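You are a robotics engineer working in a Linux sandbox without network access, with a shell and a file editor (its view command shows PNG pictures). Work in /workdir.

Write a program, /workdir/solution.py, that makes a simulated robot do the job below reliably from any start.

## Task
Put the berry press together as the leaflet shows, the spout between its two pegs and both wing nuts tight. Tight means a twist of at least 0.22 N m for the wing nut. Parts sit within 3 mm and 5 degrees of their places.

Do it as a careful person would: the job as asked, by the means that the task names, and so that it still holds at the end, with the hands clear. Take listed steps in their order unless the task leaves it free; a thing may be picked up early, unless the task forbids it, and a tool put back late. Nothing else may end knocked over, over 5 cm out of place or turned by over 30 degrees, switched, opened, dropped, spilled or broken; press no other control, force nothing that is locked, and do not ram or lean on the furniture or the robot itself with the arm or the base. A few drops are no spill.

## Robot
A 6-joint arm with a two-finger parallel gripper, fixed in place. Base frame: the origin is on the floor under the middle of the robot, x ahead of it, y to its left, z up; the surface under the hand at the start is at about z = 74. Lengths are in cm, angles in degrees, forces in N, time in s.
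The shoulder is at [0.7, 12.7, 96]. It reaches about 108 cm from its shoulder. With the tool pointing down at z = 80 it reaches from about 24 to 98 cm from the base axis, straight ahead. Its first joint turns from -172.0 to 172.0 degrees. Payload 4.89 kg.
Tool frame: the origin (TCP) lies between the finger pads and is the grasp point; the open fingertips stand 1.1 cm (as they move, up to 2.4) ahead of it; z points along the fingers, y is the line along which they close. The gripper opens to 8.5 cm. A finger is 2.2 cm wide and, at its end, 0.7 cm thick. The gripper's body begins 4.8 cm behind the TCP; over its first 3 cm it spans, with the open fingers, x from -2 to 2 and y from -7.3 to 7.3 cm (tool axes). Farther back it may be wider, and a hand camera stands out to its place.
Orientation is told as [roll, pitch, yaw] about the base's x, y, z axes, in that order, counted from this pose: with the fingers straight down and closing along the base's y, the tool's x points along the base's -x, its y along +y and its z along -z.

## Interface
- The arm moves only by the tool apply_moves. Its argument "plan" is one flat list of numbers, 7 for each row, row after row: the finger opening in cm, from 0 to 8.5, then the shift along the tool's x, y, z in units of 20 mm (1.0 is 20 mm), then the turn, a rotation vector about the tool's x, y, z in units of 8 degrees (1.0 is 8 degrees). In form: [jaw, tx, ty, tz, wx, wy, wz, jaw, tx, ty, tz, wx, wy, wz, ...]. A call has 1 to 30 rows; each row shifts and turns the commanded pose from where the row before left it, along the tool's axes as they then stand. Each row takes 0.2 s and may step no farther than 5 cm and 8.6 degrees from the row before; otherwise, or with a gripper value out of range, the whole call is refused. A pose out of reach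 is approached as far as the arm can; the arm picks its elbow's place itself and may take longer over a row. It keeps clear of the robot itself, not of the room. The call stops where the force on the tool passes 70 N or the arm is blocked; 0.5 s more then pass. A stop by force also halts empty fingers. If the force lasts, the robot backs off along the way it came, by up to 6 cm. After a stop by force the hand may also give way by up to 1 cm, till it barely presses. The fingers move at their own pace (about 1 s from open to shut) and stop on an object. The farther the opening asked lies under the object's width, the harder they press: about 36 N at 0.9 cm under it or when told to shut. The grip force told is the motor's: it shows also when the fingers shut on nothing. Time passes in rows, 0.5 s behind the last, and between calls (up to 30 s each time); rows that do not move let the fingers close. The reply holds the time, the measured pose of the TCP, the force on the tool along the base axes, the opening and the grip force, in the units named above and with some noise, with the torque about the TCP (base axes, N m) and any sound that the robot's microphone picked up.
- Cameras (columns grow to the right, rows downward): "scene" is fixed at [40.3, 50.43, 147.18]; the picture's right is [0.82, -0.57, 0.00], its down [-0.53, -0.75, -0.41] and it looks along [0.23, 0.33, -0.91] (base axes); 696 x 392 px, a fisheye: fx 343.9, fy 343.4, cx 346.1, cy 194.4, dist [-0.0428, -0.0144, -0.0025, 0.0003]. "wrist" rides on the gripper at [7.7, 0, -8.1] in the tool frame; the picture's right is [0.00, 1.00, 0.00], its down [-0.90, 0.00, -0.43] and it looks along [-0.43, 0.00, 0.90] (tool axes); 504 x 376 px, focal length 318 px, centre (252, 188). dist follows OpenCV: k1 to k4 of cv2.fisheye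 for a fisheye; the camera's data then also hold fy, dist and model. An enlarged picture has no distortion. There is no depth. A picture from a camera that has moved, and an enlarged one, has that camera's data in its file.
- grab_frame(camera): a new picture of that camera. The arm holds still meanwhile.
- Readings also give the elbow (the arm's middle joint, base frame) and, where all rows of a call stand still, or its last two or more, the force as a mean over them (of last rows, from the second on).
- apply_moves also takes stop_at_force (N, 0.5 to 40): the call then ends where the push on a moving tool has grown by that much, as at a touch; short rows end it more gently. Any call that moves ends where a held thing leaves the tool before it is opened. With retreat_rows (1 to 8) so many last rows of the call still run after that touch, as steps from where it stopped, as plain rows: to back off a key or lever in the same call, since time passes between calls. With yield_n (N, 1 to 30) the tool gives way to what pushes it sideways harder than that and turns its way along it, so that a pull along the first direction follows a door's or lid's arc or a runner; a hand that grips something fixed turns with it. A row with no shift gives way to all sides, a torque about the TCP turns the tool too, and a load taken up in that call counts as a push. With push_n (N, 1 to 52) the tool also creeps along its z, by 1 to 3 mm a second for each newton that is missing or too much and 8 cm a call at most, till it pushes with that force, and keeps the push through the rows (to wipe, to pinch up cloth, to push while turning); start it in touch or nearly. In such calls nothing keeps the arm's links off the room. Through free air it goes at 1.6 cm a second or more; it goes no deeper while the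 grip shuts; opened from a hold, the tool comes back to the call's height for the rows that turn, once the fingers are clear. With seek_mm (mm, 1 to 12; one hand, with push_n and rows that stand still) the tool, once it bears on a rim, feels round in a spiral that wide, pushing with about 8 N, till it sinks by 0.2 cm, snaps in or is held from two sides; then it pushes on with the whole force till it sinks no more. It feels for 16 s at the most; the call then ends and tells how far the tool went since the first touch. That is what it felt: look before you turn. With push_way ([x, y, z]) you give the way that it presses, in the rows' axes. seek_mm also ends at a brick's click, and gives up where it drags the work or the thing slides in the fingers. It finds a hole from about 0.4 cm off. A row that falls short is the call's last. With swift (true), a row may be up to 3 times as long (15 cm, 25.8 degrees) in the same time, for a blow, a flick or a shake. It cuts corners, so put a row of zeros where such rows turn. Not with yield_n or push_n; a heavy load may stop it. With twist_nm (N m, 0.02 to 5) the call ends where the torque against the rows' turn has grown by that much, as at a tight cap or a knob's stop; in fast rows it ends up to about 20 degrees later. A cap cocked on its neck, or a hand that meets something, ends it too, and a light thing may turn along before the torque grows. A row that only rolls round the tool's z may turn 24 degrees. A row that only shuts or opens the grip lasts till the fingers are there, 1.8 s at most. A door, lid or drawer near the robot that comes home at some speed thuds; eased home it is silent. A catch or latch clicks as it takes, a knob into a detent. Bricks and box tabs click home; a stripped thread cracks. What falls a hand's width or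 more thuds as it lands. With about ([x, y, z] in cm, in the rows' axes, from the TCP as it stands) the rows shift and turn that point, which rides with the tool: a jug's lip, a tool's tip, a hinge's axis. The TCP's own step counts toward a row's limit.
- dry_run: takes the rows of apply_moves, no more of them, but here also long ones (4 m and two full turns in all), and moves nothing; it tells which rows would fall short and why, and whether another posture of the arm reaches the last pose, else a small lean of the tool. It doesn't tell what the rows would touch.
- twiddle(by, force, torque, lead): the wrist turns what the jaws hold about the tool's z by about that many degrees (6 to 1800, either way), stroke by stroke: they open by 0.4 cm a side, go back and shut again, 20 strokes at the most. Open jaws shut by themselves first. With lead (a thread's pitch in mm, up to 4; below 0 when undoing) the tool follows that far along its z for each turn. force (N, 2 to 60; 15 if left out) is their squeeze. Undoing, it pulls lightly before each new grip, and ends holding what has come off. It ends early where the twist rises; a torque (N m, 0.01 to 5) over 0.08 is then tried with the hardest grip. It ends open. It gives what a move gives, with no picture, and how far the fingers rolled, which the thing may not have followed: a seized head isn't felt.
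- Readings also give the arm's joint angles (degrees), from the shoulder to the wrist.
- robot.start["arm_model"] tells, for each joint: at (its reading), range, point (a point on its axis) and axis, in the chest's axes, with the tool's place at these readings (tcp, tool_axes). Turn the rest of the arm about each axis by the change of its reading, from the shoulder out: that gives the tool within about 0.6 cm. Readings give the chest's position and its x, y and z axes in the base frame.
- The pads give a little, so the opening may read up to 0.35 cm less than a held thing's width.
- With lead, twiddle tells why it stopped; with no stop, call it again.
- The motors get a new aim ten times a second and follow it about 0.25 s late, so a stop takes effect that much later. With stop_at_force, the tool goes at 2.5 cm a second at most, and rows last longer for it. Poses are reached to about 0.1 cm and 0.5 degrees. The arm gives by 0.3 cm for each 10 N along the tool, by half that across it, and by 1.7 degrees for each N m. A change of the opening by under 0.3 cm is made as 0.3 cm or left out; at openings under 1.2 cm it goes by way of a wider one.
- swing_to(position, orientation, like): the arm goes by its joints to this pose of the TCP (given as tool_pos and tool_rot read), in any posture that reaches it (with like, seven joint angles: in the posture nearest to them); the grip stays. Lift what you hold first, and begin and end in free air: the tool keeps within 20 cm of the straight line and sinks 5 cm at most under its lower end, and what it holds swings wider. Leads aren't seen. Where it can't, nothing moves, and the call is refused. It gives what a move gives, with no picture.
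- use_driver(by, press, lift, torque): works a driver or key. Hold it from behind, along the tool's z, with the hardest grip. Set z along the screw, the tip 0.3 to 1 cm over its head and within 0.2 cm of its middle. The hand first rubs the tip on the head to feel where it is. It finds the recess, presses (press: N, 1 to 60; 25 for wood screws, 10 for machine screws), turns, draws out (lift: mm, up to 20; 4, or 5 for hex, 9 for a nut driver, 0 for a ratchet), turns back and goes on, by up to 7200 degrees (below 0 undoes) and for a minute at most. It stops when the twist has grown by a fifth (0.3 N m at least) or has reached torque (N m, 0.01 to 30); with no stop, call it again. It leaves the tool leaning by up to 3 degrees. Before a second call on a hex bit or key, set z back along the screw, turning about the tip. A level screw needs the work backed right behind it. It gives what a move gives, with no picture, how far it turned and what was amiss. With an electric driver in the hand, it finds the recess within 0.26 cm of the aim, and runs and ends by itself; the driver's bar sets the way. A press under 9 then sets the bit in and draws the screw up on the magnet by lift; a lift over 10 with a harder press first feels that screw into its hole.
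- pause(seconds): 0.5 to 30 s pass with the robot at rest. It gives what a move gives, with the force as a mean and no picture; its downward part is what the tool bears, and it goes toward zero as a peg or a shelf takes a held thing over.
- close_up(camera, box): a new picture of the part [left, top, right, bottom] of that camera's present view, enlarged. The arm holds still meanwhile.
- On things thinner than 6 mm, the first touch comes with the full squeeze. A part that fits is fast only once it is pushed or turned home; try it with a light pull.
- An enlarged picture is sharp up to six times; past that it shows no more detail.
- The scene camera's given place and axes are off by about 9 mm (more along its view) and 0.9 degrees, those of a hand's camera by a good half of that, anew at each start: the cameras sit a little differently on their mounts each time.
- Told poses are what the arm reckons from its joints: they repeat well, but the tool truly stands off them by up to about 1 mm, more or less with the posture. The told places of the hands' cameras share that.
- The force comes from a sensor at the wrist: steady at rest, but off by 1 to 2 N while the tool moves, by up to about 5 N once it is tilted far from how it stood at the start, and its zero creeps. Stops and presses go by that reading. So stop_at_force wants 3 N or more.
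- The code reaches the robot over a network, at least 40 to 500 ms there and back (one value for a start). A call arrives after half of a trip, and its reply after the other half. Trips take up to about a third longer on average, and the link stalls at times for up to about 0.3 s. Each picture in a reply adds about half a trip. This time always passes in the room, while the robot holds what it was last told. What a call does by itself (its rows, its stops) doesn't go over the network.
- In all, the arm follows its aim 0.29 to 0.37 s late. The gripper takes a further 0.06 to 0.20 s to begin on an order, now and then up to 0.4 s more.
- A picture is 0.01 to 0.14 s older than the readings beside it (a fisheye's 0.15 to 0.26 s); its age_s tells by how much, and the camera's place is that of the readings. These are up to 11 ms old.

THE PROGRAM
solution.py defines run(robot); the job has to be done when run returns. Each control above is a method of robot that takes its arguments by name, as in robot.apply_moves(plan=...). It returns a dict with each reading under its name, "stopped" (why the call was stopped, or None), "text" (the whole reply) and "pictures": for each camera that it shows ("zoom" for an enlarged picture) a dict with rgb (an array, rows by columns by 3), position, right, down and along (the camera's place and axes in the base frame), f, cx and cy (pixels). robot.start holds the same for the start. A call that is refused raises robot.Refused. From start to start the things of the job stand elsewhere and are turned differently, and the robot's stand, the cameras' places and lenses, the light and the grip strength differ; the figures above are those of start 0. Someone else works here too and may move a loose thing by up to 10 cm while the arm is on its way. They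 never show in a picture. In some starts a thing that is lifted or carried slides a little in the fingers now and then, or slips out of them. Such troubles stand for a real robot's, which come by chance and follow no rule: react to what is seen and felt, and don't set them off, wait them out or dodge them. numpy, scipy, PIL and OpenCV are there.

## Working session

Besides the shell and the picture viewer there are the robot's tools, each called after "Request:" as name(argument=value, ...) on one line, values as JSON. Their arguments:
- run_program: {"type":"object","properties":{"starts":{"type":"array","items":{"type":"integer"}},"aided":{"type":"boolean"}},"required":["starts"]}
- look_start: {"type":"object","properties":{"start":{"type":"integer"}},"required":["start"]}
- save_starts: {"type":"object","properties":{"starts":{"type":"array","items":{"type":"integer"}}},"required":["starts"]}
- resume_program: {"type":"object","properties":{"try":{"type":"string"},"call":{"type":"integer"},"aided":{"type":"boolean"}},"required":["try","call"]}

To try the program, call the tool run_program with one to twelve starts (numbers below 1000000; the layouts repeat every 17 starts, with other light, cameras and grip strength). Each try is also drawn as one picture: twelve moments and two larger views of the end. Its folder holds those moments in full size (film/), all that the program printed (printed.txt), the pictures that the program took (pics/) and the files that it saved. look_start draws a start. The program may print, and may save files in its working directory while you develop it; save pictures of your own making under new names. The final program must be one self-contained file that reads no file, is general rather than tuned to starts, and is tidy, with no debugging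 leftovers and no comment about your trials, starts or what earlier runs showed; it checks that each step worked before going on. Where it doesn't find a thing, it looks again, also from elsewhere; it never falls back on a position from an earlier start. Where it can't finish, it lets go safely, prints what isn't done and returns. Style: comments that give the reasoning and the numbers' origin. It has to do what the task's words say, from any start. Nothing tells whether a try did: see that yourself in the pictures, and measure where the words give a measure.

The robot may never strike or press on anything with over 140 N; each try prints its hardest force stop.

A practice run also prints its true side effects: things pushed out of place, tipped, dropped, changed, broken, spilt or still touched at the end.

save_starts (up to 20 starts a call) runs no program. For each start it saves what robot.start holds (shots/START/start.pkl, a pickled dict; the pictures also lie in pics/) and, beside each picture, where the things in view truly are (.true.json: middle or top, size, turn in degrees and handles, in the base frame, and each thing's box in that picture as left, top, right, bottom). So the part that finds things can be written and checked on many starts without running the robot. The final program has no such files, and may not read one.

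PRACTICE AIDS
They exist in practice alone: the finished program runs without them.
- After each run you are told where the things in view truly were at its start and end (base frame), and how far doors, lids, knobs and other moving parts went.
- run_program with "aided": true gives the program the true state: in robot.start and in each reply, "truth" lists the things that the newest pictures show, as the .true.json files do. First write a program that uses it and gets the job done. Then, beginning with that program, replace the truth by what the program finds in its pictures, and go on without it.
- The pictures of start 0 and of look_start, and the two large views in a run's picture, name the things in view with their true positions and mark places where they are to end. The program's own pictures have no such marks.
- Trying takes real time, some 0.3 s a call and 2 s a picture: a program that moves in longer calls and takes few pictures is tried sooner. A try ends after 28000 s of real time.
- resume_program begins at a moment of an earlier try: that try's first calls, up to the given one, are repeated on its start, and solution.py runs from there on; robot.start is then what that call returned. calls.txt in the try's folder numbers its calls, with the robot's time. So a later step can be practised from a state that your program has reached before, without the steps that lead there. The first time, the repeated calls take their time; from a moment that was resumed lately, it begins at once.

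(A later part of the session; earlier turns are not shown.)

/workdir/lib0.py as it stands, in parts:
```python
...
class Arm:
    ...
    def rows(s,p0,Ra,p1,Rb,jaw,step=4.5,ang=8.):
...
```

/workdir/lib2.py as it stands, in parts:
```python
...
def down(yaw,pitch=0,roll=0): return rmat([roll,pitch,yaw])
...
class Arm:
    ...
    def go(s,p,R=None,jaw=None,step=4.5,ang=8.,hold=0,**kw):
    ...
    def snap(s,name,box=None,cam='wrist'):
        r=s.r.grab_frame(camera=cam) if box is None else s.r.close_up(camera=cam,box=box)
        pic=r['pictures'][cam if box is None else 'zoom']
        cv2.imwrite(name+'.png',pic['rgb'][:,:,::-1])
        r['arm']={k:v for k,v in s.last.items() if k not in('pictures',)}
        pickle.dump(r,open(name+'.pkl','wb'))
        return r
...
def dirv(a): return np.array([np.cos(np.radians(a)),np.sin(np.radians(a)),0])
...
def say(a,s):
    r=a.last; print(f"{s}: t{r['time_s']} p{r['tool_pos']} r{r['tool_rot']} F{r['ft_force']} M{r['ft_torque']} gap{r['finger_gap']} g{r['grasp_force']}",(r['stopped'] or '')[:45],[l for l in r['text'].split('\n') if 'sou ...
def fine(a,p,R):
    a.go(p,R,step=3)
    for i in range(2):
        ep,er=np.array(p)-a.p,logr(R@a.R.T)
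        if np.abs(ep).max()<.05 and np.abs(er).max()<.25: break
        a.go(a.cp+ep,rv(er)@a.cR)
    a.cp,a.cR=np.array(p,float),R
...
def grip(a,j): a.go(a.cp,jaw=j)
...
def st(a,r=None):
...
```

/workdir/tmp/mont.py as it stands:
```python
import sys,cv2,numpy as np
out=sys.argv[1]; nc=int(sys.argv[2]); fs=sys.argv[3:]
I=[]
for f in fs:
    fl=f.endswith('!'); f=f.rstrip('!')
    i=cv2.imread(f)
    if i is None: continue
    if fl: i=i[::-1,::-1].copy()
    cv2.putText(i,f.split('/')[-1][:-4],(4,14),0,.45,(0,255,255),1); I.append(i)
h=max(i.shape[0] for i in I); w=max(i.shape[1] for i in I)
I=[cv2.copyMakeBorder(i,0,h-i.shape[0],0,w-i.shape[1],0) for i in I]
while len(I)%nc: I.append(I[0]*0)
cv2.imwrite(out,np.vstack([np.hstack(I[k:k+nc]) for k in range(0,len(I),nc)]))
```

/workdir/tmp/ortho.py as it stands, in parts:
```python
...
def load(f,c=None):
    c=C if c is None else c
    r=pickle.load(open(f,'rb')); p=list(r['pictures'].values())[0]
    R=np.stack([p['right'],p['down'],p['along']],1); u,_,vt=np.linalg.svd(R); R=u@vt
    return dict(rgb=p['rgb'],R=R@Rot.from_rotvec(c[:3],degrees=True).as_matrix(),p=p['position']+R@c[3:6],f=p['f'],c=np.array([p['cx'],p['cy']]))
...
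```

View /workdir/runs/008_start0/film.png

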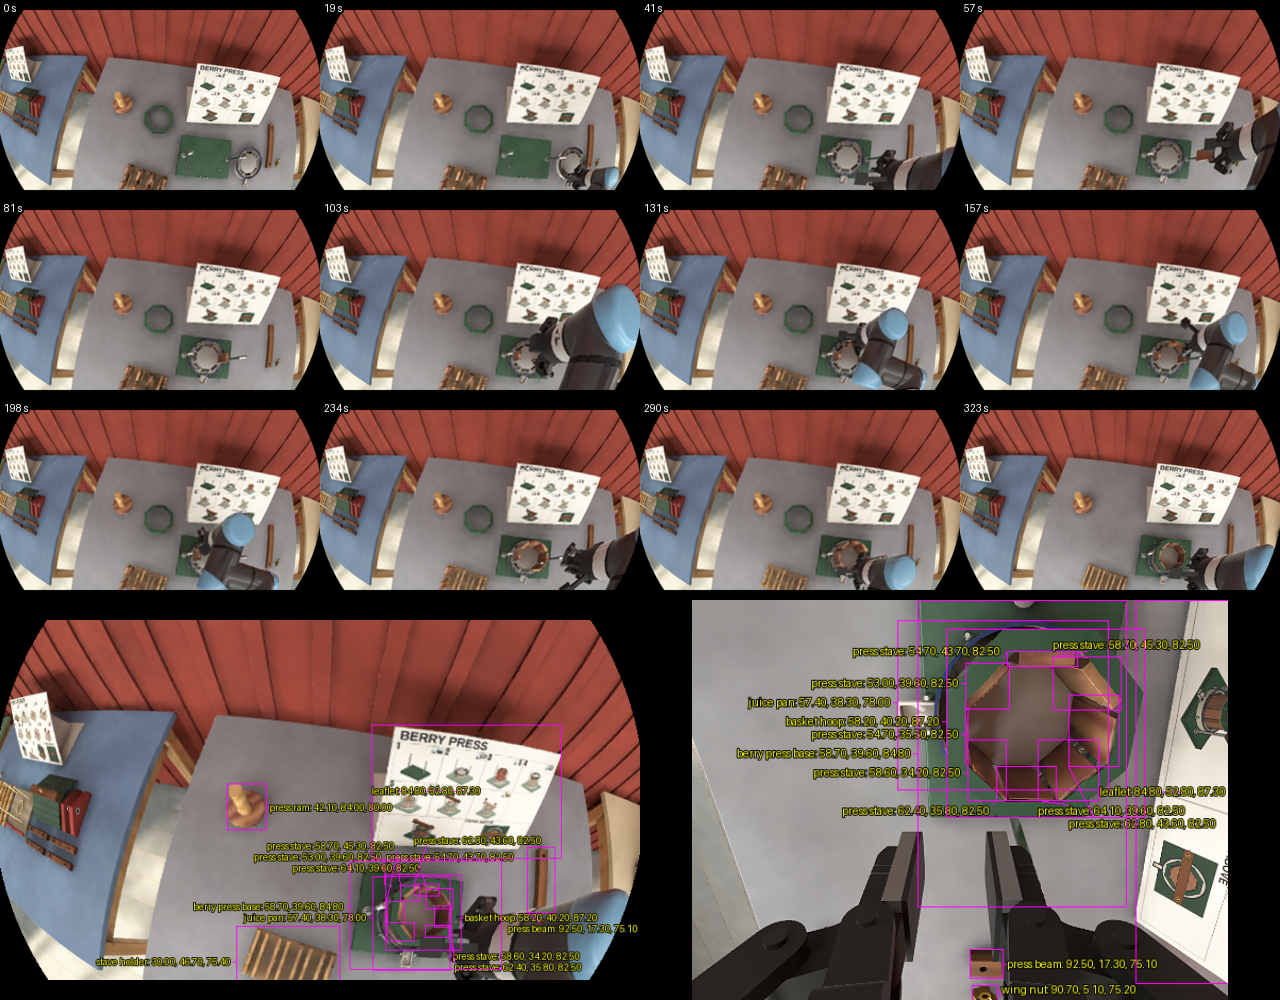

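```bash
cd /workdir; cat runs/012_start0/printed.txt; cat runs/010_start0/printed.txt | head -60; ls runs/006_start0 | tr '\n' ' '; python3 - <<'E'
import pickle
s=pickle.load(open('shots/0/start.pkl','rb'))
print(s.keys()); print(s['arm_model']); print(s['text'])
E
cat shots/0/pics/*scene.true.json | head -80
```

```text
hoop: t301.2 p[47.64, 71.05, 77.79] r[-0.2, 0.0, 54.4] F[-0.9, -1.0, 3.8] M[-0.1, 0.27, 0.02] gap1.27 g35.3  
    basket hoop [52.4, 67.4, 99.4] -126.0 0 [98.2, 100.6]
       pan(-0.01,-1.86,78.0 w-45 t0) -0:0.09/0 -135:0.02/0 -45:0.01/0 -89:0.05/0 135:-0.01/0 179:0.03/0 45:-0.02/0 89:0.01/0 hoop(-0.00,-0.02,90.4 w-45 t0)
step: t314.7 p[54.48, 35.34, 92.0] r[-0.1, 0.0, 135.3] F[0.8, -0.6, -1.9] M[0.0, 0.17, 0.03] gap1.27 g36.1  
       pan(-0.01,-1.86,78.0 w-45 t0) -0:0.09/0 -135:0.02/0 -45:0.01/0 -89:0.05/0 135:-0.01/0 179:0.03/0 45:-0.02/0 89:0.01/0 hoop(-0.00,-0.02,89.3 w-45 t0)
step: t316.3 p[54.48, 35.35, 91.8] r[-0.1, 0.0, 135.3] F[0.5, -0.6, -1.4] M[-0.01, 0.13, 0.02] gap1.27 g35.9  
       pan(-0.01,-1.86,78.0 w-45 t0) -0:0.09/0 -135:0.02/0 -45:0.01/0 -89:0.05/0 135:-0.01/0 179:0.03/0 45:-0.02/0 89:0.01/0 hoop(-0.00,-0.02,89.1 w-45 t0)
step: t317.8 p[54.48, 35.33, 91.64] r[-0.2, 0.0, 135.3] F[0.6, -0.6, -1.3] M[-0.01, 0.11, 0.01] gap1.27 g35.6  
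       pan(-0.01,-1.86,78.0 w-45 t0) -0:0.09/0 -135:0.02/0 -45:0.01/0 -89:0.05/0 135:-0.01/0 179:0.03/0 45:-0.02/0 89:0.01/0 hoop(0.07,-0.09,89.0 w-45 t0)
step: t319.4 p[54.48, 35.32, 91.51] r[-0.4, -0.1, 135.2] F[0.9, -1.1, 1.9] M[0.1, 0.03, -0.01] gap1.27 g35.4  
       pan(-0.01,-1.86,78.0 w-45 t0) -0:0.09/0 -135:0.02/0 -45:0.01/0 -89:0.05/0 135:-0.01/0 179:0.03/0 45:-0.02/0 89:0.01/0 hoop(0.14,-0.02,88.9 w-45 t0)
step: t321.0 p[54.5, 35.29, 91.35] r[-0.4, -0.1, 135.2] F[0.4, -1.9, 3.4] M[0.16, -0.02, -0.03] gap1.27 g36.3  
       pan(-0.01,-1.86,78.0 w-45 t0) -0:0.09/0 -135:0.02/0 -180:-0.04/1 -45:0.01/0 -89:0.05/0 135:-0.01/0 45:-0.02/0 89:0.01/0 hoop(0.14,-0.02,88.8 w-45 t1)
step: t322.6 p[54.49, 35.27, 91.25] r[-0.4, 0.0, 135.2] F[1.0, -2.8, 4.7] M[0.14, -0.03, -0.03] gap1.27 g35.3  
       pan(-0.01,-1.86,78.0 w-45 t0) -0:0.09/0 -135:0.02/0 -180:-0.04/1 -45:0.01/0 -89:0.05/0 135:-0.01/0 45:-0.02/0 89:0.01/0 hoop(0.14,-0.02,88.8 w-45 t1)
step: t324.2 p[54.5, 35.27, 91.1] r[-0.4, -0.1, 135.2] F[0.9, -3.1, 5.9] M[0.19, 0.12, -0.02] gap1.27 g35.9  
       pan(-0.01,-1.86,78.0 w-45 t0) -0:0.09/0 -135:0.02/0 -45:0.01/0 -89:0.05/0 135:-0.01/0 179:-0.11/1 45:-0.02/0 89:0.01/0 hoop(0.14,-0.02,88.7 w-45 t2)
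step: t325.8 p[54.48, 35.23, 90.96] r[-0.5, -0.1, 135.2] F[1.0, -3.8, 8.2] M[0.16, 0.04, -0.01] gap1.27 g35.6  
       pan(-0.01,-1.86,78.0 w-45 t0) -0:0.09/0 -135:0.02/0 -45:0.01/0 -90:-0.02/0 135:-0.01/0 179:-0.11/2 45:-0.02/0 89:0.01/0 hoop(0.14,-0.02,88.6 w-45 t2)
open: t329.0 p[54.48, 35.22, 90.95] r[-0.5, -0.1, 135.2] F[0.4, -0.4, 0.1] M[0.04, 0.04, 0.02] gap1.64 g0.1  
       pan(-0.01,-1.86,78.0 w-45 t0) -0:0.09/0 -135:-0.18/2 -45:0.01/0 -89:0.05/0 135:-0.11/2 179:-0.39/4 45:-0.02/0 89:0.01/0 hoop(0.70,-0.02,88.3 w-45 t4)
       pan(-0.01,-1.86,78.0 w-45 t0) -0:0.09/0 -135:-0.18/2 -45:0.01/0 -89:0.05/0 135:-0.11/2 179:-0.39/4 45:-0.02/0 89:0.01/0 hoop(0.70,-0.02,88.3 w-45 t4)
table 2.6: t302.6 p[44.97, 57.01, 76.4] r[0.0, -0.1, -35.6] F[0.0, -0.4, 0.8] M[0.05, -0.01, 0.02] gap2.65 g0.1 stopped in row 10: the force on the tool chan 
table 1.2: t311.5 p[44.86, 57.01, 76.48] r[0.0, -0.1, -35.6] F[0.8, -0.7, 0.5] M[0.11, 0.12, 0.02] gap1.16 g0.0 stopped in row 10: the force on the tool chan 
table 5: t320.0 p[44.91, 56.96, 76.14] r[0.0, -0.1, -35.6] F[0.1, -0.1, 0.7] M[0.05, 0.0, 0.0] gap5.08 g0.1 stopped in row 12: the force on the tool chan 
table 8.5: t328.2 p[44.96, 57.0, 75.13] r[0.0, -0.1, -35.6] F[-0.5, -0.6, 0.6] M[0.09, -0.06, 0.02] gap8.53 g0.2 stopped in row 17: the force on the tool chan 
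hoop: t335.3 p[49.39, 63.08, 78.15] r[1.3, -0.4, -35.7] F[0.1, -0.4, -0.5] M[0.03, -0.01, 0.01] gap2.65 g0.0 stopped in row 14: the arm was blocked (forea 
time_s: 335.3
tool_pos: [49.39, 63.08, 78.15]
tool_rot: [1.3, -0.4, -35.7]
ft_force: [0.1, -0.4, -0.5]
ft_torque: [0.03, -0.01, 0.01]
finger_gap: 2.65
grasp_force: 0.0
joint angles: [45.5, 49.3, 0.0, 74.2, 124.8, 90.2, 81.1]
elbow: [28.13, 23.4, 123.69]
joints allow a turn about the tool's z of: [90.0, -250.0]
the forearm leant on something, up to 76 N
chest position: [-0.02, -0.0, 96.02]
chest axes: [[1.0, 0.0, 0.0002], [0.0, 1.0, 0.0002], [-0.0002, -0.0002, 1.0]]
hardest press of base, trunk or arm so far: 76 N
stops so far: 1
stopped in row 14: the arm was blocked (forearm on something outside); the commanded pose is now the measured one
grip: t341.1 p[49.25, 62.76, 78.25] r[1.6, -0.8, -35.8] F[-0.7, -1.5, 3.2] M[0.05, 0.04, -0.02] gap1.27 g35.3  
lift: t343.3 p[49.22, 62.77, 81.14] r[1.5, -0.7, -35.8] F[0.2, -0.6, -2.2] M[-0.01, 0.08, 0.01] gap1.27 g35.7  
    basket hoop [52.6, 67.8, 78.0] -126.0 0 [76.9, 79.2]
    basket hoop [58.6, 39.8, 89.8] -135.0 2 [88.3, 91.2]
step: t353.9 p[54.54, 35.38, 92.08] r[0.3, 0.1, -44.9] F[-0.4, -0.9, 0.5] M[0.01, -0.07, -0.02] gap1.27 g35.3  
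step: t355.5 p[54.52, 35.31, 91.96] r[0.4, 0.0, -45.0] F[-0.5, -2.1, 2.9] M[-0.01, -0.15, -0.08] gap1.27 g35.9  
step: t357.0 p[54.54, 35.28, 91.79] r[0.4, -0.2, -45.1] F[-0.4, -3.5, 3.2] M[-0.02, -0.13, -0.13] gap1.27 g35.5  
step: t358.6 p[54.5, 35.36, 91.64] r[0.3, -0.4, -45.0] F[-1.4, -1.7, 4.5] M[-0.15, -0.18, -0.06] gap1.27 g35.9  
step: t360.1 p[54.45, 35.29, 91.41] r[0.3, -0.1, -45.0] F[-2.8, -3.9, 5.2] M[0.02, 0.0, -0.04] gap1.27 g36.2  
step: t361.7 p[54.41, 35.27, 91.38] r[0.2, -0.1, -45.0] F[-5.1, -5.8, 8.2] M[-0.05, 0.03, -0.07] gap1.27 g35.9  
step: t363.2 p[54.48, 35.38, 91.05] r[0.2, -0.3, -45.0] F[-1.7, -1.6, 4.2] M[-0.17, -0.09, -0.07] gap1.27 g35.6  
step: t364.8 p[54.41, 35.39, 90.97] r[0.3, -0.3, -45.0] F[-3.4, -1.8, 7.4] M[-0.14, -0.13, -0.06] gap1.27 g35.4  
step: t366.4 p[54.49, 35.25, 90.68] r[0.5, 0.0, -45.0] F[-1.3, -4.6, 5.1] M[0.11, -0.08, -0.05] gap1.32 g35.8  
step: t367.9 p[54.47, 35.26, 90.51] r[0.4, -0.2, -45.2] F[-1.7, -5.7, 5.4] M[-0.03, -0.14, -0.13] gap1.32 g35.7  
step: t369.5 p[54.49, 35.27, 90.38] r[0.3, -0.3, -45.1] F[-3.2, -2.7, 7.1] M[-0.14, -0.19, -0.12] gap1.32 g35.3  
step: t371.0 p[54.57, 35.27, 90.34] r[0.3, -0.1, -45.1] F[-2.7, -5.2, 11.0] M[-0.01, -0.04, -0.07] gap1.32 g36.2  
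press stave [54.7, 35.6, 82.5] 0
press stave [58.7, 33.9, 82.5] 0
press stave [64.4, 39.6, 82.5] 0
press stave [54.7, 43.7, 82.5] 0
press stave [53.0, 39.6, 82.5] 0
press stave [58.8, 45.4, 82.5] 0
press stave [62.8, 43.7, 82.5] 0
press stave [62.8, 35.6, 82.5] 0
basket hoop [58.7, 39.7, 87.7] 4
stave holder [30.0, 46.7, 75.4] 0
base0.pkl base0.png base0z.pkl base0z.png base1.pkl base1.png base10.pkl base10.png base10z.pkl base10z.png base1z.pkl base1z.png base2.pkl base2.png base2z.pkl base2z.png base3.pkl base3.png base3z.pkl base3z.png base4.pkl base4.png base4z.pkl base4z.png base5.pkl base5.png base5z.pkl base5z.png base6.pkl base6.png base6z.pkl base6z.png base7.pkl base7.png base7z.pkl base7z.png base8.pkl base8.png base8z.pkl base8z.png base9.pkl base9.png base9z.pkl base9z.png beam0.pkl beam0.png beam0z.pkl beam0z.png beam1.pkl beam1.png beam1z.pkl beam1z.png beam2.pkl beam2.png beam2z.pkl beam2z.png calls.txt film.png holder0.pkl holder0.png holder0z.pkl holder0z.png holder1.pkl holder1.png holder1z.pkl holder1z.png holder2.pkl holder2.png holder2z.pkl holder2z.png holder3.pkl holder3.png holder3z.pkl holder3z.png hoop0.pkl hoop0.png hoop0z.pkl hoop0z.png hoop1.pkl hoop1.png hoop1z.pkl hoop1z.png hoop2.pkl hoop2.png hoop2z.pkl hoop2z.png hoop3.pkl hoop3.png hoop3z.pkl hoop3z.png jaw0.pkl jaw0.png jaw1.0.pkl jaw1.0.png jaw2.2.pkl jaw2.2.png jaw4.pkl jaw4.png jaw6.pkl jaw6.png jaw8.5.pkl jaw8.5.png nut0.pkl nut0.png nut0z.pkl nut0z.png nut1.pkl nut1.png nut1z.pkl nut1z.png nut2.pkl nut2.png nut2z.pkl nut2z.png nut3.pkl nut3.png nut3z.pkl nut3z.png pan1.pkl pan1.png pan1z.pkl pan1z.png pan2.pkl pan2.png pan2z.pkl pan2z.png pan3.pkl pan3.png pan3z.pkl pan3z.png pan4.pkl pan4.png pan4z.pkl pan4z.png printed.txt ram0.pkl ram0.png ram0z.pkl ram0z.png ram2.pkl ram2.png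 ram2z.pkl ram2z.png solution.py dict_keys(['stopped', 'text', 'time_s', 'tool_pos', 'tool_rot', 'ft_force', 'ft_torque', 'finger_gap', 'grasp_force', 'joint angles', 'elbow', 'chest position', 'chest axes', 'pictures', 'arm_model'])
{'at': [22.59, -5.45, 0.0, 102.3, 96.88, 89.99, 22.58], 'range': [[-170.0, 170.0], [-95.0, 112.0], [0.0, 0.0], [2.0, 164.0], [-66.0, 273.0], [-170.0, 170.0], [-175.0, 175.0]], 'point': [[6.0, 0.0, 0.0], [0.7, 12.74, 0.0], [0.7, 12.74, 0.0], [2.0, -0.91, 42.31], [37.94, 14.04, 37.63], [33.06, 25.77, 37.63], [42.3, 29.61, 27.64]], 'axis': [[0.0, 0.0, 1.0], [-0.3841, 0.9233, 0.0], [0.0, 0.0, 0.0], [-0.3841, 0.9233, 0.0], [0.3841, -0.9233, 0.0], [-0.9233, -0.3841, -0.0006], [0.0005, 0.0004, -1.0]], 'slides': [False, False, False, False, False, False, False], 'tcp': [42.3, 29.62, 13.44], 'tool_axes': [[-1.0, -0.0002, -0.0005], [-0.0002, 1.0, 0.0004], [0.0005, 0.0004, -1.0]]}
time_s: 0.0
tool_pos: [42.3, 29.62, 109.45]
tool_rot: [0.0, 0.0, 0.0]
ft_force: [0.0, 0.0, 0.0]
ft_torque: [0.0, 0.0, 0.0]
finger_gap: 8.53
grasp_force: 0.0
joint angles: [22.6, -5.5, 0.0, 102.3, 96.9, 90.0, 22.6]
elbow: [2.0, -0.9, 138.29]
chest position: [0.0, 0.02, 96.02]
chest axes: [[1.0, 0.0, 0.0], [0.0, 1.0, 0.0], [0.0, 0.0, 1.0]]
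{"time_s": 0.0, "things": [{"name": "juice pan", "centre": [73.4, 20.1, 75.4], "size": [16.6, 20.2, 2.8], "yaw": -43.0, "tilt": 0, "foot_top_z": [74.0, 76.8], "box": [497, 293, 577, 392]}, {"name": "press stave", "centre": [22.8, 50.7, 80.3], "size": [3.8, 1.0, 11.0], "yaw": 36.0, "tilt": 0, "foot_top_z": [74.8, 85.8], "box": [254, 367, 281, 395]}, {"name": "press stave", "centre": [25.8, 46.7, 80.3], "size": [3.8, 1.0, 11.0], "yaw": 36.0, "tilt": 0, "foot_top_z": [74.8, 85.8], "box": [280, 377, 303, 405]}, {"name": "press stave", "centre": [28.8, 42.7, 80.3], "size": [3.8, 1.0, 11.0], "yaw": 36.0, "tilt": 0, "foot_top_z": [74.8, 85.8], "box": [309, 386, 327, 413]}, {"name": "press stave", "centre": [31.8, 38.6, 80.3], "size": [3.8, 1.0, 11.0], "yaw": 36.0, "tilt": 0, "foot_top_z": [74.8, 85.8], "box": [337, 393, 349, 422]}, {"name": "press stave", "centre": [28.3, 54.7, 80.3], "size": [3.8, 1.0, 11.0], "yaw": 36.0, "tilt": 0, "foot_top_z": [74.8, 85.8], "box": [266, 340, 291, 362]}, {"name": "press stave", "centre": [31.3, 50.7, 80.3], "size": [3.8, 1.0, 11.0], "yaw": 36.0, "tilt": 0, "foot_top_z": [74.8, 85.8], "box": [294, 348, 313, 372]}, {"name": "press stave", "centre": [34.2, 46.7, 80.3], "size": [3.8, 1.0, 11.0], "yaw": 36.0, "tilt": 0, "foot_top_z": [74.8, 85.8], "box": [321, 357, 337, 380]}, {"name": "press stave", "centre": [37.2, 42.7, 80.3], "size": [3.8, 1.0, 11.0], "yaw": 36.0, "tilt": 0, "foot_top_z": [74.8, 85.8], "box": [349, 364, 361, 389]}, {"name": "basket hoop", "centre": [52.4, 67.5, 75.1], "size": [13.3, 13.3, 2.3], "yaw": -126.0, "tilt": 0, "foot_top_z": [74.0, 76.3], "box": [314, 207, 377, 270]}, {"name": "press ram", "centre": [42.1, 84.0, 80.0], "size": [9.9, 9.9, 12.0], "yaw": 45.0, "tilt": 0, "foot_top_z": [74.0, 86.0], "box": [247, 178, 289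, 228]}, {"name": "press beam", "centre": [92.5, 17.3, 75.1], "size": [24.8, 3.6, 2.2], "yaw": 43.0, "tilt": 0, "foot_top_z": [74.0, 76.2], "box": [566, 246, 606, 350]}, {"name": "wing nut", "centre": [64.5, -2.7, 75.2], "size": [5.0, 2.2, 2.4], "yaw": 135.0, "tilt": 0, "foot_top_z": [74.0, 76.4], "box": [543, 415, 566, 432]}, {"name": "wing nut", "centre": [90.7, 5.1, 75.2], "size": [5.0, 2.2, 2.4], "yaw": 18.0, "tilt": 0, "foot_top_z": [74.0, 76.4], "box": [596, 323, 609, 343]}, {"name": "berry press base", "centre": [58.7, 39.6, 84.8], "size": [25.0, 19.0, 21.6], "yaw": -45.0, "tilt": 0, "foot_top_z": [74.0, 95.6], "box": [380, 262, 545, 380]}, {"name": "stave holder", "centre": [30.0, 46.7, 75.4], "size": [19.0, 12.0, 2.8], "yaw": -54.0, "tilt": 0, "foot_top_z": [74.0, 76.8], "box": [263, 333, 368, 413]}]}
```

```bash
cd /workdir; ls runs/012_start0 runs/011_start0 runs/010_start0; python3 tmp/mont.py tmp/m1.png 3 runs/006_start0/hoop0z.png runs/006_start0/hoop1z.png runs/006_start0/hoop2z.png runs/006_start0/hoop3z.png runs/012_start0/h1.png runs/012_start0/h2.png
```

```text
runs/010_start0:
calls.txt
film.png
h0.pkl
h0.png
h0s.pkl
h0s.png
h1.pkl
h1.png
h2.pkl
h2.png
h3.pkl
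h3.png
printed.txt
solution.py

runs/011_start0:
a0.pkl
a0.png
a1.pkl
a1.png
calls.txt
film.png
h0.pkl
h0.png
printed.txt
solution.py
u0.pkl
u0.png
u1.pkl
u1.png

runs/012_start0:
calls.txt
film.png
h0.pkl
h0.png
h1.pkl
h1.png
h2.pkl
h2.png
printed.txt
solution.py
```

View /workdir/tmp/m1.png

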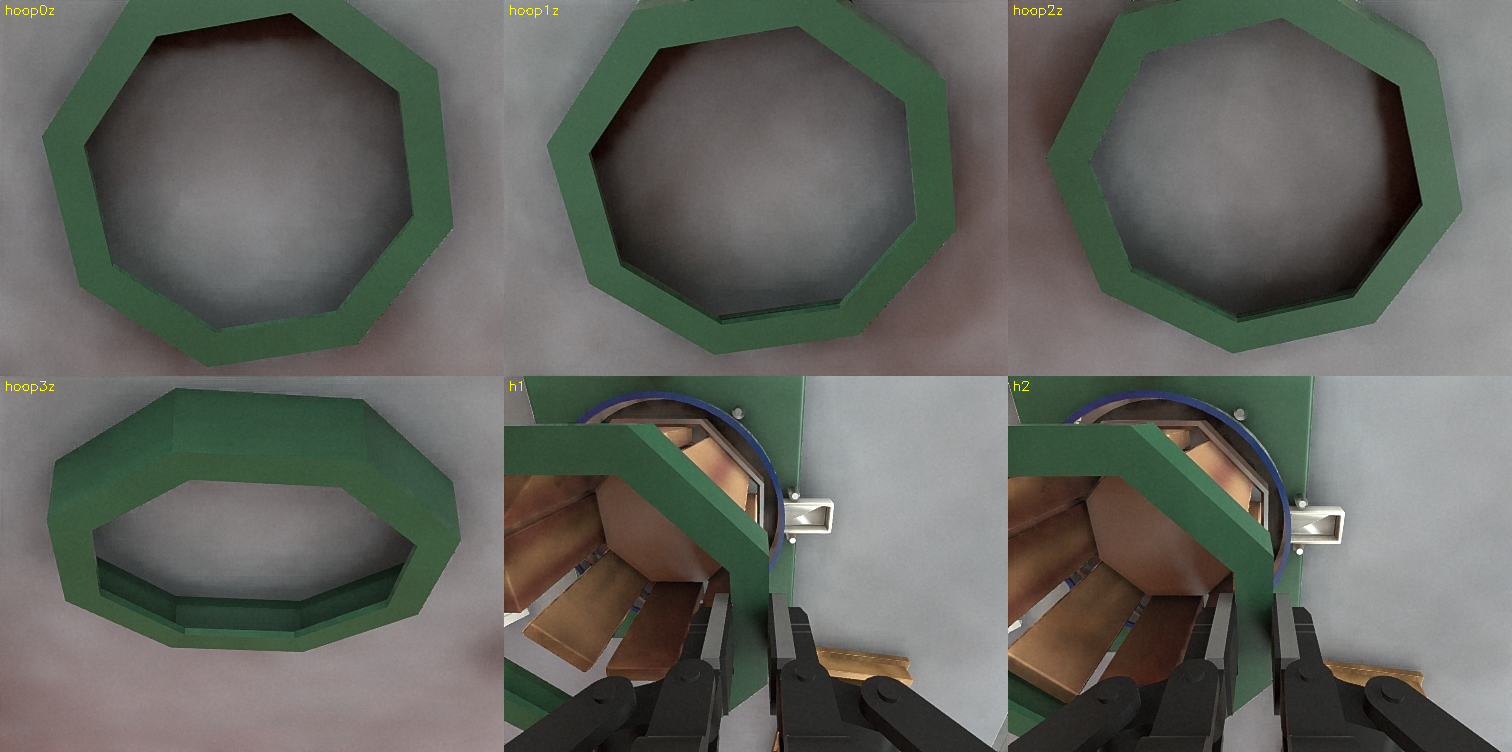

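```bash
cd /workdir; sed -n '150,200p' runs/012_start0/calls.txt | cut -c1-150; tail -30 runs/008_start0/solution.py; cat runs/011_start0/printed.txt | head -40
```

```text
150 281.8 s apply_moves
151 283.0 s apply_moves
152 283.2 s grab_frame
153 287.1 s apply_moves
154 288.5 s apply_moves
155 290.2 s apply_moves
156 290.4 s grab_frame
157 292.1 s apply_moves
158 295.7 s apply_moves
159 298.3 s apply_moves
160 299.5 s apply_moves
161 301.2 s apply_moves
162 303.4 s apply_moves
163 305.3 s apply_moves
164 305.6 s grab_frame
165 306.9 s apply_moves
166 310.1 s apply_moves
167 311.7 s apply_moves
168 312.8 s apply_moves
169 313.1 s grab_frame
170 314.7 s apply_moves
171 316.3 s apply_moves
172 317.8 s apply_moves
173 319.4 s apply_moves
174 321.0 s apply_moves
175 322.6 s apply_moves
176 324.2 s apply_moves
177 325.8 s apply_moves
178 326.1 s grab_frame
179 329.0 s apply_moves
180 330.9 s apply_moves
def run(robot):
    a=Arm(robot)
    P=np.array([74.66,21.414,0]);Pw=-42.73
    phi=-90
    over(a,P+dirv(Pw+phi)*7.3+Z*80,down(Pw+phi+90),104,2.5); say(a,'above pan')
    touch(a,2.6,6); say(a,'down'); a.snap('p1')
    a.go(a.cp+Z*.1-dirv(Pw+phi)*.06); grip(a,0); say(a,'grip'); z0=a.cp[2]
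    a.go(a.cp+Z*3,step=.5,hold=3); say(a,'lift'); truth(a,'juice pan','p2')
    a.go([*a.cp[:2],102],step=2,hold=3); say(a,'lift'); truth(a,'juice pan','p3')
    if a.last['finger_gap']<1: return
    over(a,B+dirv(Bw+phi)*7.24+Z*(z0+5.5),down(Bw+phi+90),102); say(a,'above base');truth(a,'juice pan','p4')
    touch(a,4,8); say(a,'down');truth(a,'juice pan','p5')
    grip(a,2.4); say(a,'open')
    a.go(a.cp+Z*3,step=1); a.go([*a.cp[:2],100]);truth(a,'juice pan','p6')
    S=np.array([30.02,46.7,0]);Sw=-53.5
    for n,(i,j,k,yaw) in enumerate([(3,1,0,0),(3,-1,180,180),(2,1,90,0),(2,-1,45,-45),(1,1,135,-135),(1,-1,-45,45),(0,1,-135,135),(0,-1,-90,0)]):
        s=S+dirv(Sw)*(i-1.5)*5+dirv(Sw+90)*j*3.4
        edge=k%180==0
        over(a,s+Z*89,down(Sw+(0 if edge else 90)),108,4.8 if edge else 2.6)
        touch(a,3.2,6,.5); grip(a,0); say(a,'stave')
        a.go(a.cp+Z*3,step=1)
        over(a,B+dirv(Bw+k)*5.7+Z*91.5,down(Bw+yaw),108); a.snap(f's{n}c')
        touch(a,4,6); say(a,'down')
        grip(a,4.6 if edge else 1.8); a.go(a.cp+Z*4,step=1);truth(a,'press stave',f's{n}e',a.cp)
    H=np.array([52.485,67.548,0]);Hw=-125.52
    over(a,H+dirv(Hw)*6+Z*80,down(Hw+90),108,2.6); touch(a,2.6,6); grip(a,0); say(a,'hoop')
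    a.go(a.cp+Z*3,step=1,hold=3); say(a,'lift'); truth(a,'basket hoop','h0')
    over(a,B+dirv(Bw-90)*6+Z*92.5,down(Bw),102); truth(a,'basket hoop','h1')
    touch(a,4,6); say(a,'down'); truth(a,'basket hoop','h2')
    grip(a,2.2); a.go(a.cp+Z*4,step=1); a.go([*a.cp[:2],104]); truth(a,'basket hoop','h3')
push: t299.9 p[53.88, 34.73, 89.8] r[0.0, -0.1, -45.0] F[-0.6, -0.6, 6.4] M[0.12, -0.06, 0.02] gap0.0 g26.0  
push: t301.5 p[54.01, 34.89, 89.82] r[0.0, -0.1, -45.1] F[-0.4, -0.3, 6.7] M[0.05, -0.07, -0.01] gap0.0 g26.2  
push: t303.0 p[54.14, 35.0, 89.81] r[0.0, -0.1, -45.1] F[-0.1, -0.7, 6.8] M[0.13, -0.03, 0.0] gap0.0 g26.3  
push: t304.6 p[54.3, 35.2, 89.82] r[0.0, -0.1, -45.1] F[-0.7, -1.4, 7.4] M[0.14, -0.12, -0.03] gap0.0 g26.0  
push: t306.2 p[54.42, 35.25, 89.81] r[0.0, -0.1, -45.0] F[-0.9, -1.8, 7.0] M[0.15, -0.08, -0.01] gap0.0 g26.1  
    e pan k-90 r1.86 z78.0 t0; stave k-90 r5.25 z82.5 t6; stave k-45 r5.71 z82.5 t0; stave k45 r5.68 z82.5 t0; stave k179 r5.73 z82.5 t0; stave k-135 r5.72 z82.5 t0; stave k135 r5.69 z82.5 t0; stave k89 r5.71 z82.5 t0; stave k-0 r5.79 z82.5 t0;  hoop k148 r28.60 z75.1 t0
    e pan k-90 r1.86 z78.0 t0; stave k-90 r5.82 z82.5 t1; stave k-45 r5.71 z82.5 t0; stave k45 r5.68 z82.5 t0; stave k179 r5.73 z82.5 t0; stave k-135 r5.72 z82.5 t0; stave k135 r5.69 z82.5 t0; stave k89 r5.71 z82.5 t0; stave k-0 r5.79 z82.5 t0;  hoop k148 r28.60 z75.1 t0
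hoop: t322.6 p[47.62, 71.01, 77.57] r[0.2, 0.2, 54.4] F[-0.3, -0.4, -0.2] M[0.1, -0.05, 0.01] gap1.27 g35.9  
    basket hoop [52.5, 67.5, 101.5] -126.0 0 [100.4, 102.7]
show: t331.9 p[58.69, 67.17, 113.01] r[176.6, -82.6, -122.0] F[0.6, 2.3, -4.5] M[0.47, -0.23, -0.13] gap1.27 g35.9 stopped in row 15: the arm was blocked (forea 
    basket hoop [64.9, 65.6, 113.1] 60.0 97 [106.3, 120.0]
```

```bash
cd /workdir; cat > tmp/mk.sh <<'E'
#!/bin/bash
# usage: mk.sh  < body
cat lib2.py - > solution.py
E
chmod +x tmp/mk.sh; tmp/mk.sh <<'E'
def run(robot):
    a=Arm(robot); a.jaw=0
    p=B+dirv(Bw-90)*6; R=down(Bw+180)
    fine(a,p+Z*92.1,R); say(a,'above'); st(a,a.snap('s0',[400,290,520,380],'scene'))
    a.go(p+Z*91.75,hold=2); say(a,'low'); st(a)
    grip(a,1.6); say(a,'open'); st(a,a.snap('s1',[400,290,520,380],'scene'))
    a.go(a.cp+Z*3,step=1); st(a,a.snap('w1')); 
    robot.pause(seconds=5); st(a,a.snap('s2',[400,290,520,380],'scene'))
E
```

```text
(no output)
```

Request:
resume_program(try="012_start0", call=169, aided=true)

```text
start 0: the program ran to its end; ended at 327 s after 9 calls; force stops 0; side effects: none; picture: runs/013_start0/film.png
truly, at the start (base frame, cm): juice pan middle [73.4, 20.1, 75.4], turned -43.0 degrees; press stave middle [22.8, 50.7, 80.3], turned 36.0 degrees; press stave middle [25.8, 46.7, 80.3], turned 36.0 degrees; press stave middle [28.8, 42.7, 80.3], turned 36.0 degrees; press stave middle [31.8, 38.6, 80.3], turned 36.0 degrees; press stave middle [28.3, 54.7, 80.3], turned 36.0 degrees; press stave middle [31.3, 50.7, 80.3], turned 36.0 degrees; press stave middle [34.2, 46.7, 80.3], turned 36.0 degrees; press stave middle [37.2, 42.7, 80.3], turned 36.0 degrees; basket hoop middle [52.4, 67.5,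 75.1], turned -126.0 degrees; press ram middle [42.1, 84.0, 80.0], turned 45.0 degrees; press beam middle [92.5, 17.3, 75.1], turned 43.0 degrees; wing nut middle [64.5, -2.7, 75.2], turned 135.0 degrees; wing nut middle [90.7, 5.1, 75.2], turned 18.0 degrees; berry press base middle [58.7, 39.6, 84.8], turned -45.0 degrees; stave holder middle [30.0, 46.7, 75.4], turned -54.0 degrees
truly, at the end (base frame, cm): juice pan middle [57.4, 38.3, 78.0], turned -45.0 degrees; press stave middle [54.8, 35.7, 82.5], turned -45.0 degrees; press stave middle [58.7, 33.9, 82.5], turned 0.0 degrees; press stave middle [64.3, 39.6, 82.5], turned -90.0 degrees; press stave middle [54.9, 43.4, 82.5], turned -135.0 degrees; press stave middle [53.3, 39.6, 82.5], turned 90.0 degrees; press stave middle [58.7, 45.1, 82.5], turned -180.0 degrees; press stave middle [62.8, 43.6, 82.5], turned -45.0 degrees; press stave middle [62.8, 35.5, 82.5], turned 45.0 degrees; basket hoop middle [59.3, 39.1, 87.2], turned -45.0 degrees; press ram middle [42.1, 84.0, 80.0], turned 45.0 degrees; press beam middle [92.5, 17.3, 75.1], turned 43.0 degrees; berry press base middle [58.7, 39.6, 84.8], turned -45.0 degrees; stave holder middle [30.0, 46.7, 75.4], turned -54.0 degrees; leaflet middle [84.8, 52.8, 87.3], turned -40.0 degrees
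above: t314.3 p[54.48, 35.32, 92.13] r[-0.1, 0.0, 135.3] F[0.2, -0.4, -1.9] M[-0.01, 0.08, 0.03] gap1.27 g35.5  
       pan(-0.01,-1.86,78.0 w-45 t0) -0:0.09/0 -135:0.02/0 -45:0.01/0 -89:0.05/0 135:-0.01/0 179:0.03/0 45:-0.02/0 89:0.01/0 hoop(-0.00,-0.02,89.5 w-45 t0)
low: t316.3 p[54.46, 35.33, 91.79] r[-0.1, 0.0, 135.3] F[0.6, -0.3, -1.3] M[-0.04, 0.13, 0.02] gap1.27 g35.6  
       pan(-0.01,-1.86,78.0 w-45 t0) -0:0.09/0 -135:0.02/0 -45:0.01/0 -89:0.05/0 135:-0.01/0 179:0.03/0 45:-0.02/0 89:0.01/0 hoop(-0.00,-0.02,89.1 w-45 t0)
open: t318.2 p[54.46, 35.33, 91.79] r[-0.1, 0.0, 135.3] F[0.7, 0.0, -0.1] M[-0.01, 0.08, 0.02] gap1.64 g0.1  
       pan(-0.01,-1.86,78.0 w-45 t0) -0:0.09/0 -135:-0.28/3 -180:-0.32/4 -45:0.01/0 -90:-0.16/2 135:-0.21/3 45:-0.12/1 89:0.01/0 hoop(0.77,0.05,87.2 w-45 t0)
       pan(-0.01,-1.86,78.0 w-45 t0) -0:0.09/0 -135:-0.28/3 -180:-0.32/4 -45:0.01/0 -90:-0.16/2 135:-0.21/3 45:-0.12/1 89:0.01/0 hoop(0.77,0.05,87.2 w-45 t0)
       pan(-0.01,-1.86,78.0 w-45 t0) -0:0.09/0 -135:-0.28/3 -180:-0.32/4 -45:0.01/0 -90:-0.16/2 135:-0.21/3 45:-0.12/1 89:0.01/0 hoop(0.77,0.05,87.2 w-45 t0)
```

```bash
cd /workdir/runs/013_start0; python3 ../../tmp/mont.py ../../tmp/m1.png 2 s0.png s1.png s2.png w1.png; ls
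```

```text
calls.txt
film
film.png
pics
printed.txt
s0.pkl
s0.png
s1.pkl
s1.png
s2.pkl
s2.png
solution.py
w1.pkl
w1.png
```

View /workdir/tmp/m1.png

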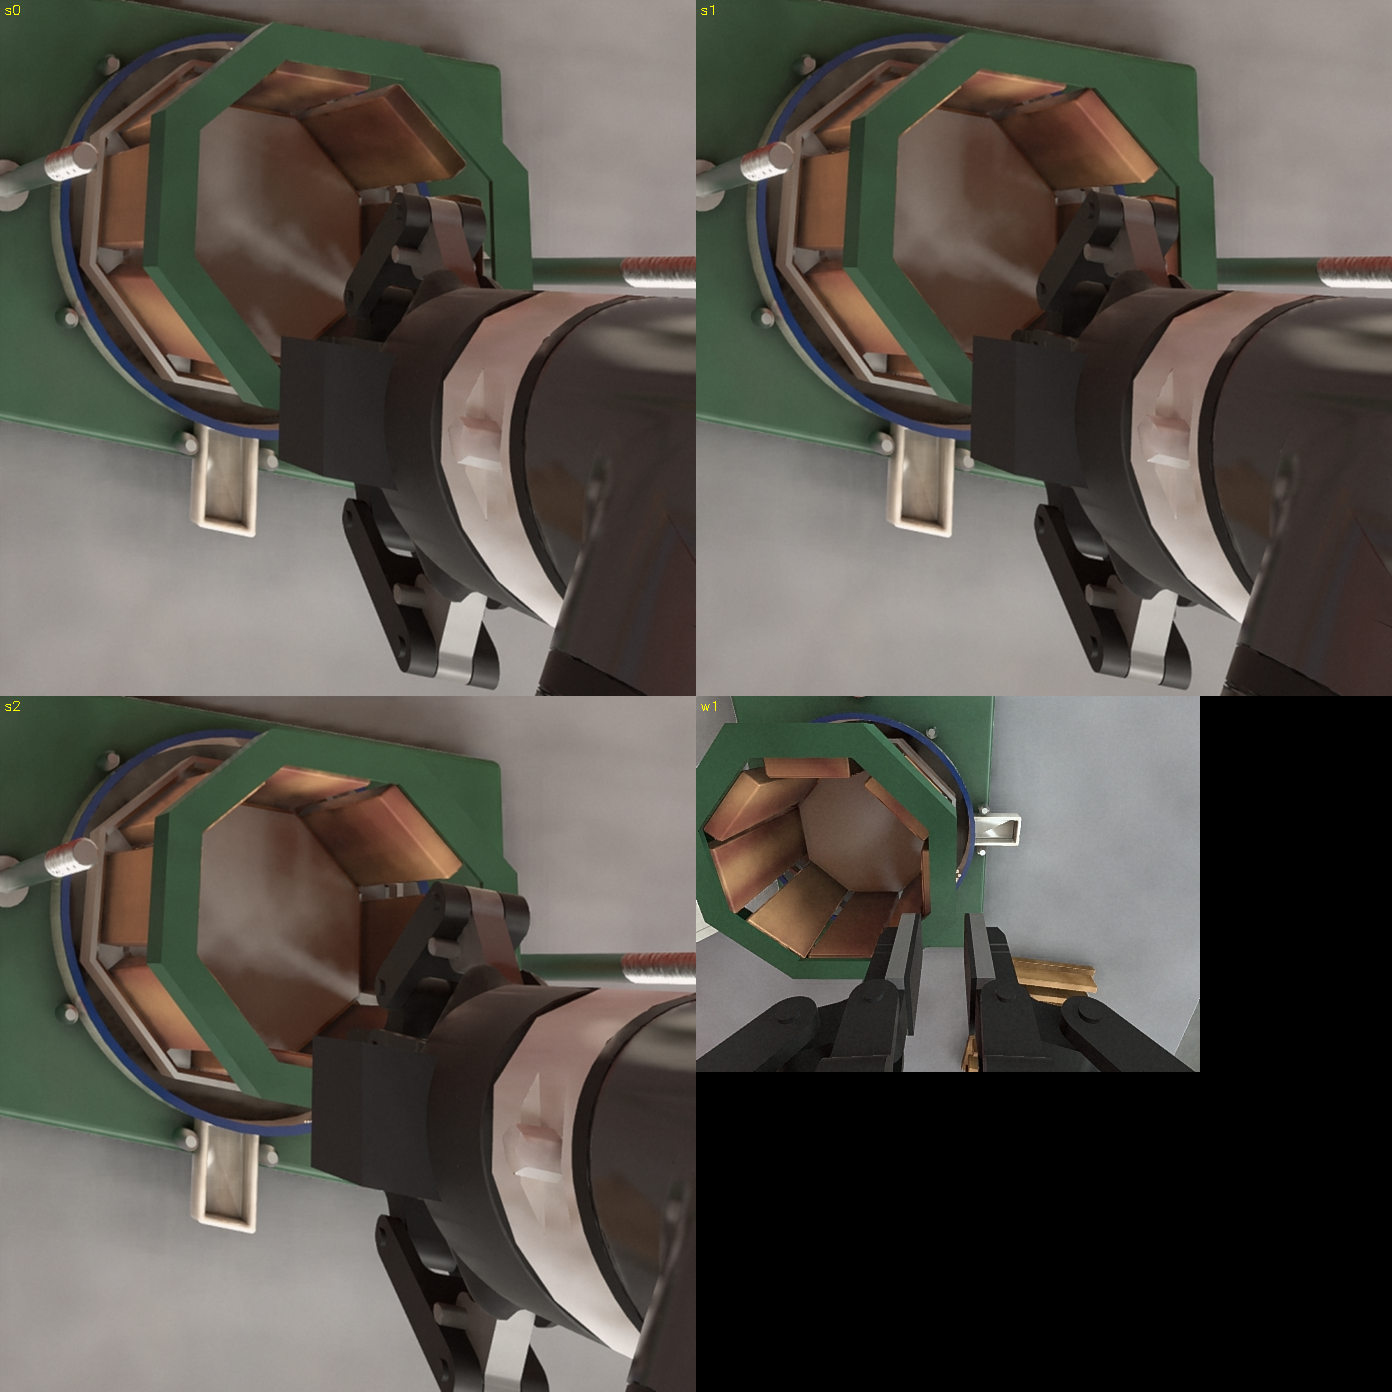

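```bash
cd /workdir; tmp/mk.sh <<'E'
def seq(a,path,**kw):
    a.last=a.r.apply_moves(plan=a.rows(path),**kw); a.cp,a.cR=path[-1]
def run(robot):
    a=Arm(robot); a.jaw=0
    p=B+dirv(Bw-90)*6; R=down(Bw+180)
    fine(a,p+Z*92.1,R); say(a,'above'); st(a,a.snap('s0'))
    z=91.75
    for k in range(7):
        path=[(p+Z*(z-.25*(i+1)/8)+.25*dirv(45*i),R) for i in range(8)]; z-=.25
        seq(a,path+[(p+Z*z,R)]*2); say(a,f'wob {z:.2f}'); st(a)
        if a.last['ft_force'][2]>12: break
    grip(a,1.6); say(a,'open'); st(a)
    a.go(a.cp+Z*3,step=1); st(a,a.snap('w1')); 
E
```

```text
(no output)
```

Request:
resume_program(try="012_start0", call=169, aided=true)

```text
start 0: the program ran to its end; ended at 340 s after 12 calls; force stops 0; side effects: none; picture: runs/014_start0/film.png
truly, at the start (base frame, cm): juice pan middle [73.4, 20.1, 75.4], turned -43.0 degrees; press stave middle [22.8, 50.7, 80.3], turned 36.0 degrees; press stave middle [25.8, 46.7, 80.3], turned 36.0 degrees; press stave middle [28.8, 42.7, 80.3], turned 36.0 degrees; press stave middle [31.8, 38.6, 80.3], turned 36.0 degrees; press stave middle [28.3, 54.7, 80.3], turned 36.0 degrees; press stave middle [31.3, 50.7, 80.3], turned 36.0 degrees; press stave middle [34.2, 46.7, 80.3], turned 36.0 degrees; press stave middle [37.2, 42.7, 80.3], turned 36.0 degrees; basket hoop middle [52.4, 67.5, 75.1], turned -126.0 degrees; press ram middle [42.1, 84.0, 80.0], turned 45.0 degrees; press beam middle [92.5, 17.3, 75.1], turned 43.0 degrees; wing nut middle [64.5, -2.7, 75.2], turned 135.0 degrees; wing nut middle [90.7, 5.1, 75.2], turned 18.0 degrees; berry press base middle [58.7, 39.6, 84.8], turned -45.0 degrees; stave holder middle [30.0, 46.7, 75.4], turned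 -54.0 degrees
truly, at the end (base frame, cm): juice pan middle [57.4, 38.4, 78.0], turned -45.0 degrees; press stave middle [54.7, 35.7, 82.5], turned -46.0 degrees; press stave middle [58.6, 33.9, 82.5], turned 0.0 degrees; press stave middle [64.4, 39.6, 82.5], turned -90.0 degrees; press stave middle [55.0, 43.4, 82.5], turned -135.0 degrees; press stave middle [53.3, 39.7, 82.5], turned 90.0 degrees; press stave middle [58.7, 45.1, 82.5], turned 180.0 degrees; press stave middle [62.8, 43.6, 82.5], turned -45.0 degrees; press stave middle [62.7, 35.5, 82.5], turned 45.0 degrees; basket hoop middle [59.4, 39.0, 87.8], turned -45.0 degrees; press ram middle [42.1, 84.0, 80.0], turned 45.0 degrees; press beam middle [92.5, 17.3, 75.1], turned 43.0 degrees; wing nut middle [64.5, -2.7, 75.2], turned 135.0 degrees; wing nut middle [90.7, 5.1, 75.2], turned 18.0 degrees; berry press base middle [58.7, 39.6, 84.8], turned -45.0 degrees; stave holder middle [30.0, 46.7, 75.4], turned -54.0 degrees
3] gap1.27 g35.5  
       pan(-0.01,-1.86,78.0 w-45 t0) -0:0.09/0 -135:0.02/0 -45:0.01/0 -89:0.05/0 135:-0.01/0 179:0.03/0 45:-0.02/0 89:0.01/0 hoop(-0.00,-0.02,89.4 w-45 t0)
wob 91.50: t317.7 p[54.45, 35.34, 91.59] r[0.1, -0.1, 135.2] F[-1.5, -1.7, 0.4] M[-0.09, -0.04, 0.07] gap1.27 g35.6  
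       pan(-0.01,-1.86,78.0 w-45 t0) -0:0.09/0 -135:0.02/0 -45:0.01/0 -89:0.05/0 135:-0.11/0 179:0.03/0 44:-0.02/0 89:-0.06/1 hoop(-0.00,-0.02,88.9 w-45 t0)
wob 91.25: t320.6 p[54.5, 35.36, 91.36] r[0.2, -0.3, 135.2] F[-0.3, -1.9, 1.9] M[0.11, 0.05, 0.03] gap1.27 g35.6  
       pan(-0.01,-1.86,78.0 w-45 t0) -0:0.09/0 -136:0.02/0 -180:-0.04/0 -45:0.01/0 -89:0.05/0 135:-0.11/0 44:-0.02/0 90:-0.06/0 hoop(0.07,0.05,88.8 w-45 t1)
wob 91.00: t323.6 p[54.48, 35.3, 91.16] r[0.3, -0.3, 135.2] F[0.1, -2.6, 3.0] M[0.11, 0.13, 0.02] gap1.27 g35.8  
       pan(-0.01,-1.86,78.0 w-45 t0) -0:0.09/0 -136:0.02/0 -46:0.01/0 -89:0.05/0 135:-0.01/0 179:0.03/0 45:-0.02/0 89:0.01/0 hoop(0.14,-0.02,88.7 w-45 t2)
wob 90.75: t326.6 p[54.51, 35.3, 90.9] r[0.3, -0.4, 135.2] F[-0.4, -2.5, 4.0] M[0.07, 0.1, 0.06] gap1.27 g35.6  
       pan(-0.08,-1.79,78.0 w-45 t0) -137:0.02/0 -1:0.02/0 -46:0.01/0 -90:-0.02/0 135:-0.01/0 179:0.03/0 45:-0.02/0 89:0.01/0 hoop(0.14,-0.02,88.5 w-45 t2)
wob 90.50: t329.5 p[54.56, 35.3, 90.72] r[0.1, -0.3, 135.2] F[-0.3, -2.9, 4.8] M[0.15, 0.01, 0.02] gap1.27 g35.6  
       pan(-0.08,-1.79,78.0 w-45 t0) -137:-0.08/1 -1:0.02/0 -46:0.01/0 -90:-0.02/0 135:-0.01/0 179:-0.04/0 45:-0.02/0 89:0.01/0 hoop(0.14,-0.02,88.4 w-45 t3)
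wob 90.25: t332.5 p[54.54, 35.3, 90.57] r[0.0, -0.5, 135.2] F[0.2, -1.8, 6.7] M[0.21, 0.14, 0.01] gap1.27 g35.4  
       pan(-0.08,-1.79,78.0 w-45 t0) -137:-0.08/1 -1:0.02/0 -46:0.01/0 -90:-0.02/0 135:-0.01/0 179:-0.04/0 45:-0.02/0 89:0.01/0 hoop(0.14,-0.02,88.3 w-45 t3)
wob 90.00: t335.4 p[54.53, 35.26, 90.4] r[0.0, -0.5, 135.1] F[-0.8, -3.3, 8.1] M[0.2, 0.1, -0.02] gap1.27 g35.8  
       pan(-0.08,-1.79,78.0 w-46 t0) -136:0.02/0 -1:0.02/0 -46:0.01/0 -90:-0.02/1 135:-0.01/0 179:-0.04/1 45:-0.02/0 89:0.01/0 hoop(0.14,-0.02,88.1 w-45 t4)
open: t338.2 p[54.54, 35.25, 90.41] r[0.1, -0.6, 135.0] F[-0.4, -0.3, 0.2] M[0.02, -0.05, 0.01] gap1.6 g0.1  
       pan(-0.08,-1.79,78.0 w-45 t0) -136:-0.28/3 -1:0.02/0 -46:0.01/0 -91:-0.09/0 135:-0.21/3 179:-0.39/5 45:-0.02/0 89:0.01/0 hoop(0.92,0.05,87.8 w-45 t6)
       pan(-0.08,-1.79,78.0 w-45 t0) -136:-0.28/3 -1:0.02/0 -46:0.01/0 -91:-0.09/0 135:-0.21/3 179:-0.39/5 45:-0.02/0 89:0.01/0 hoop(0.92,0.05,87.8 w-45 t6)
```

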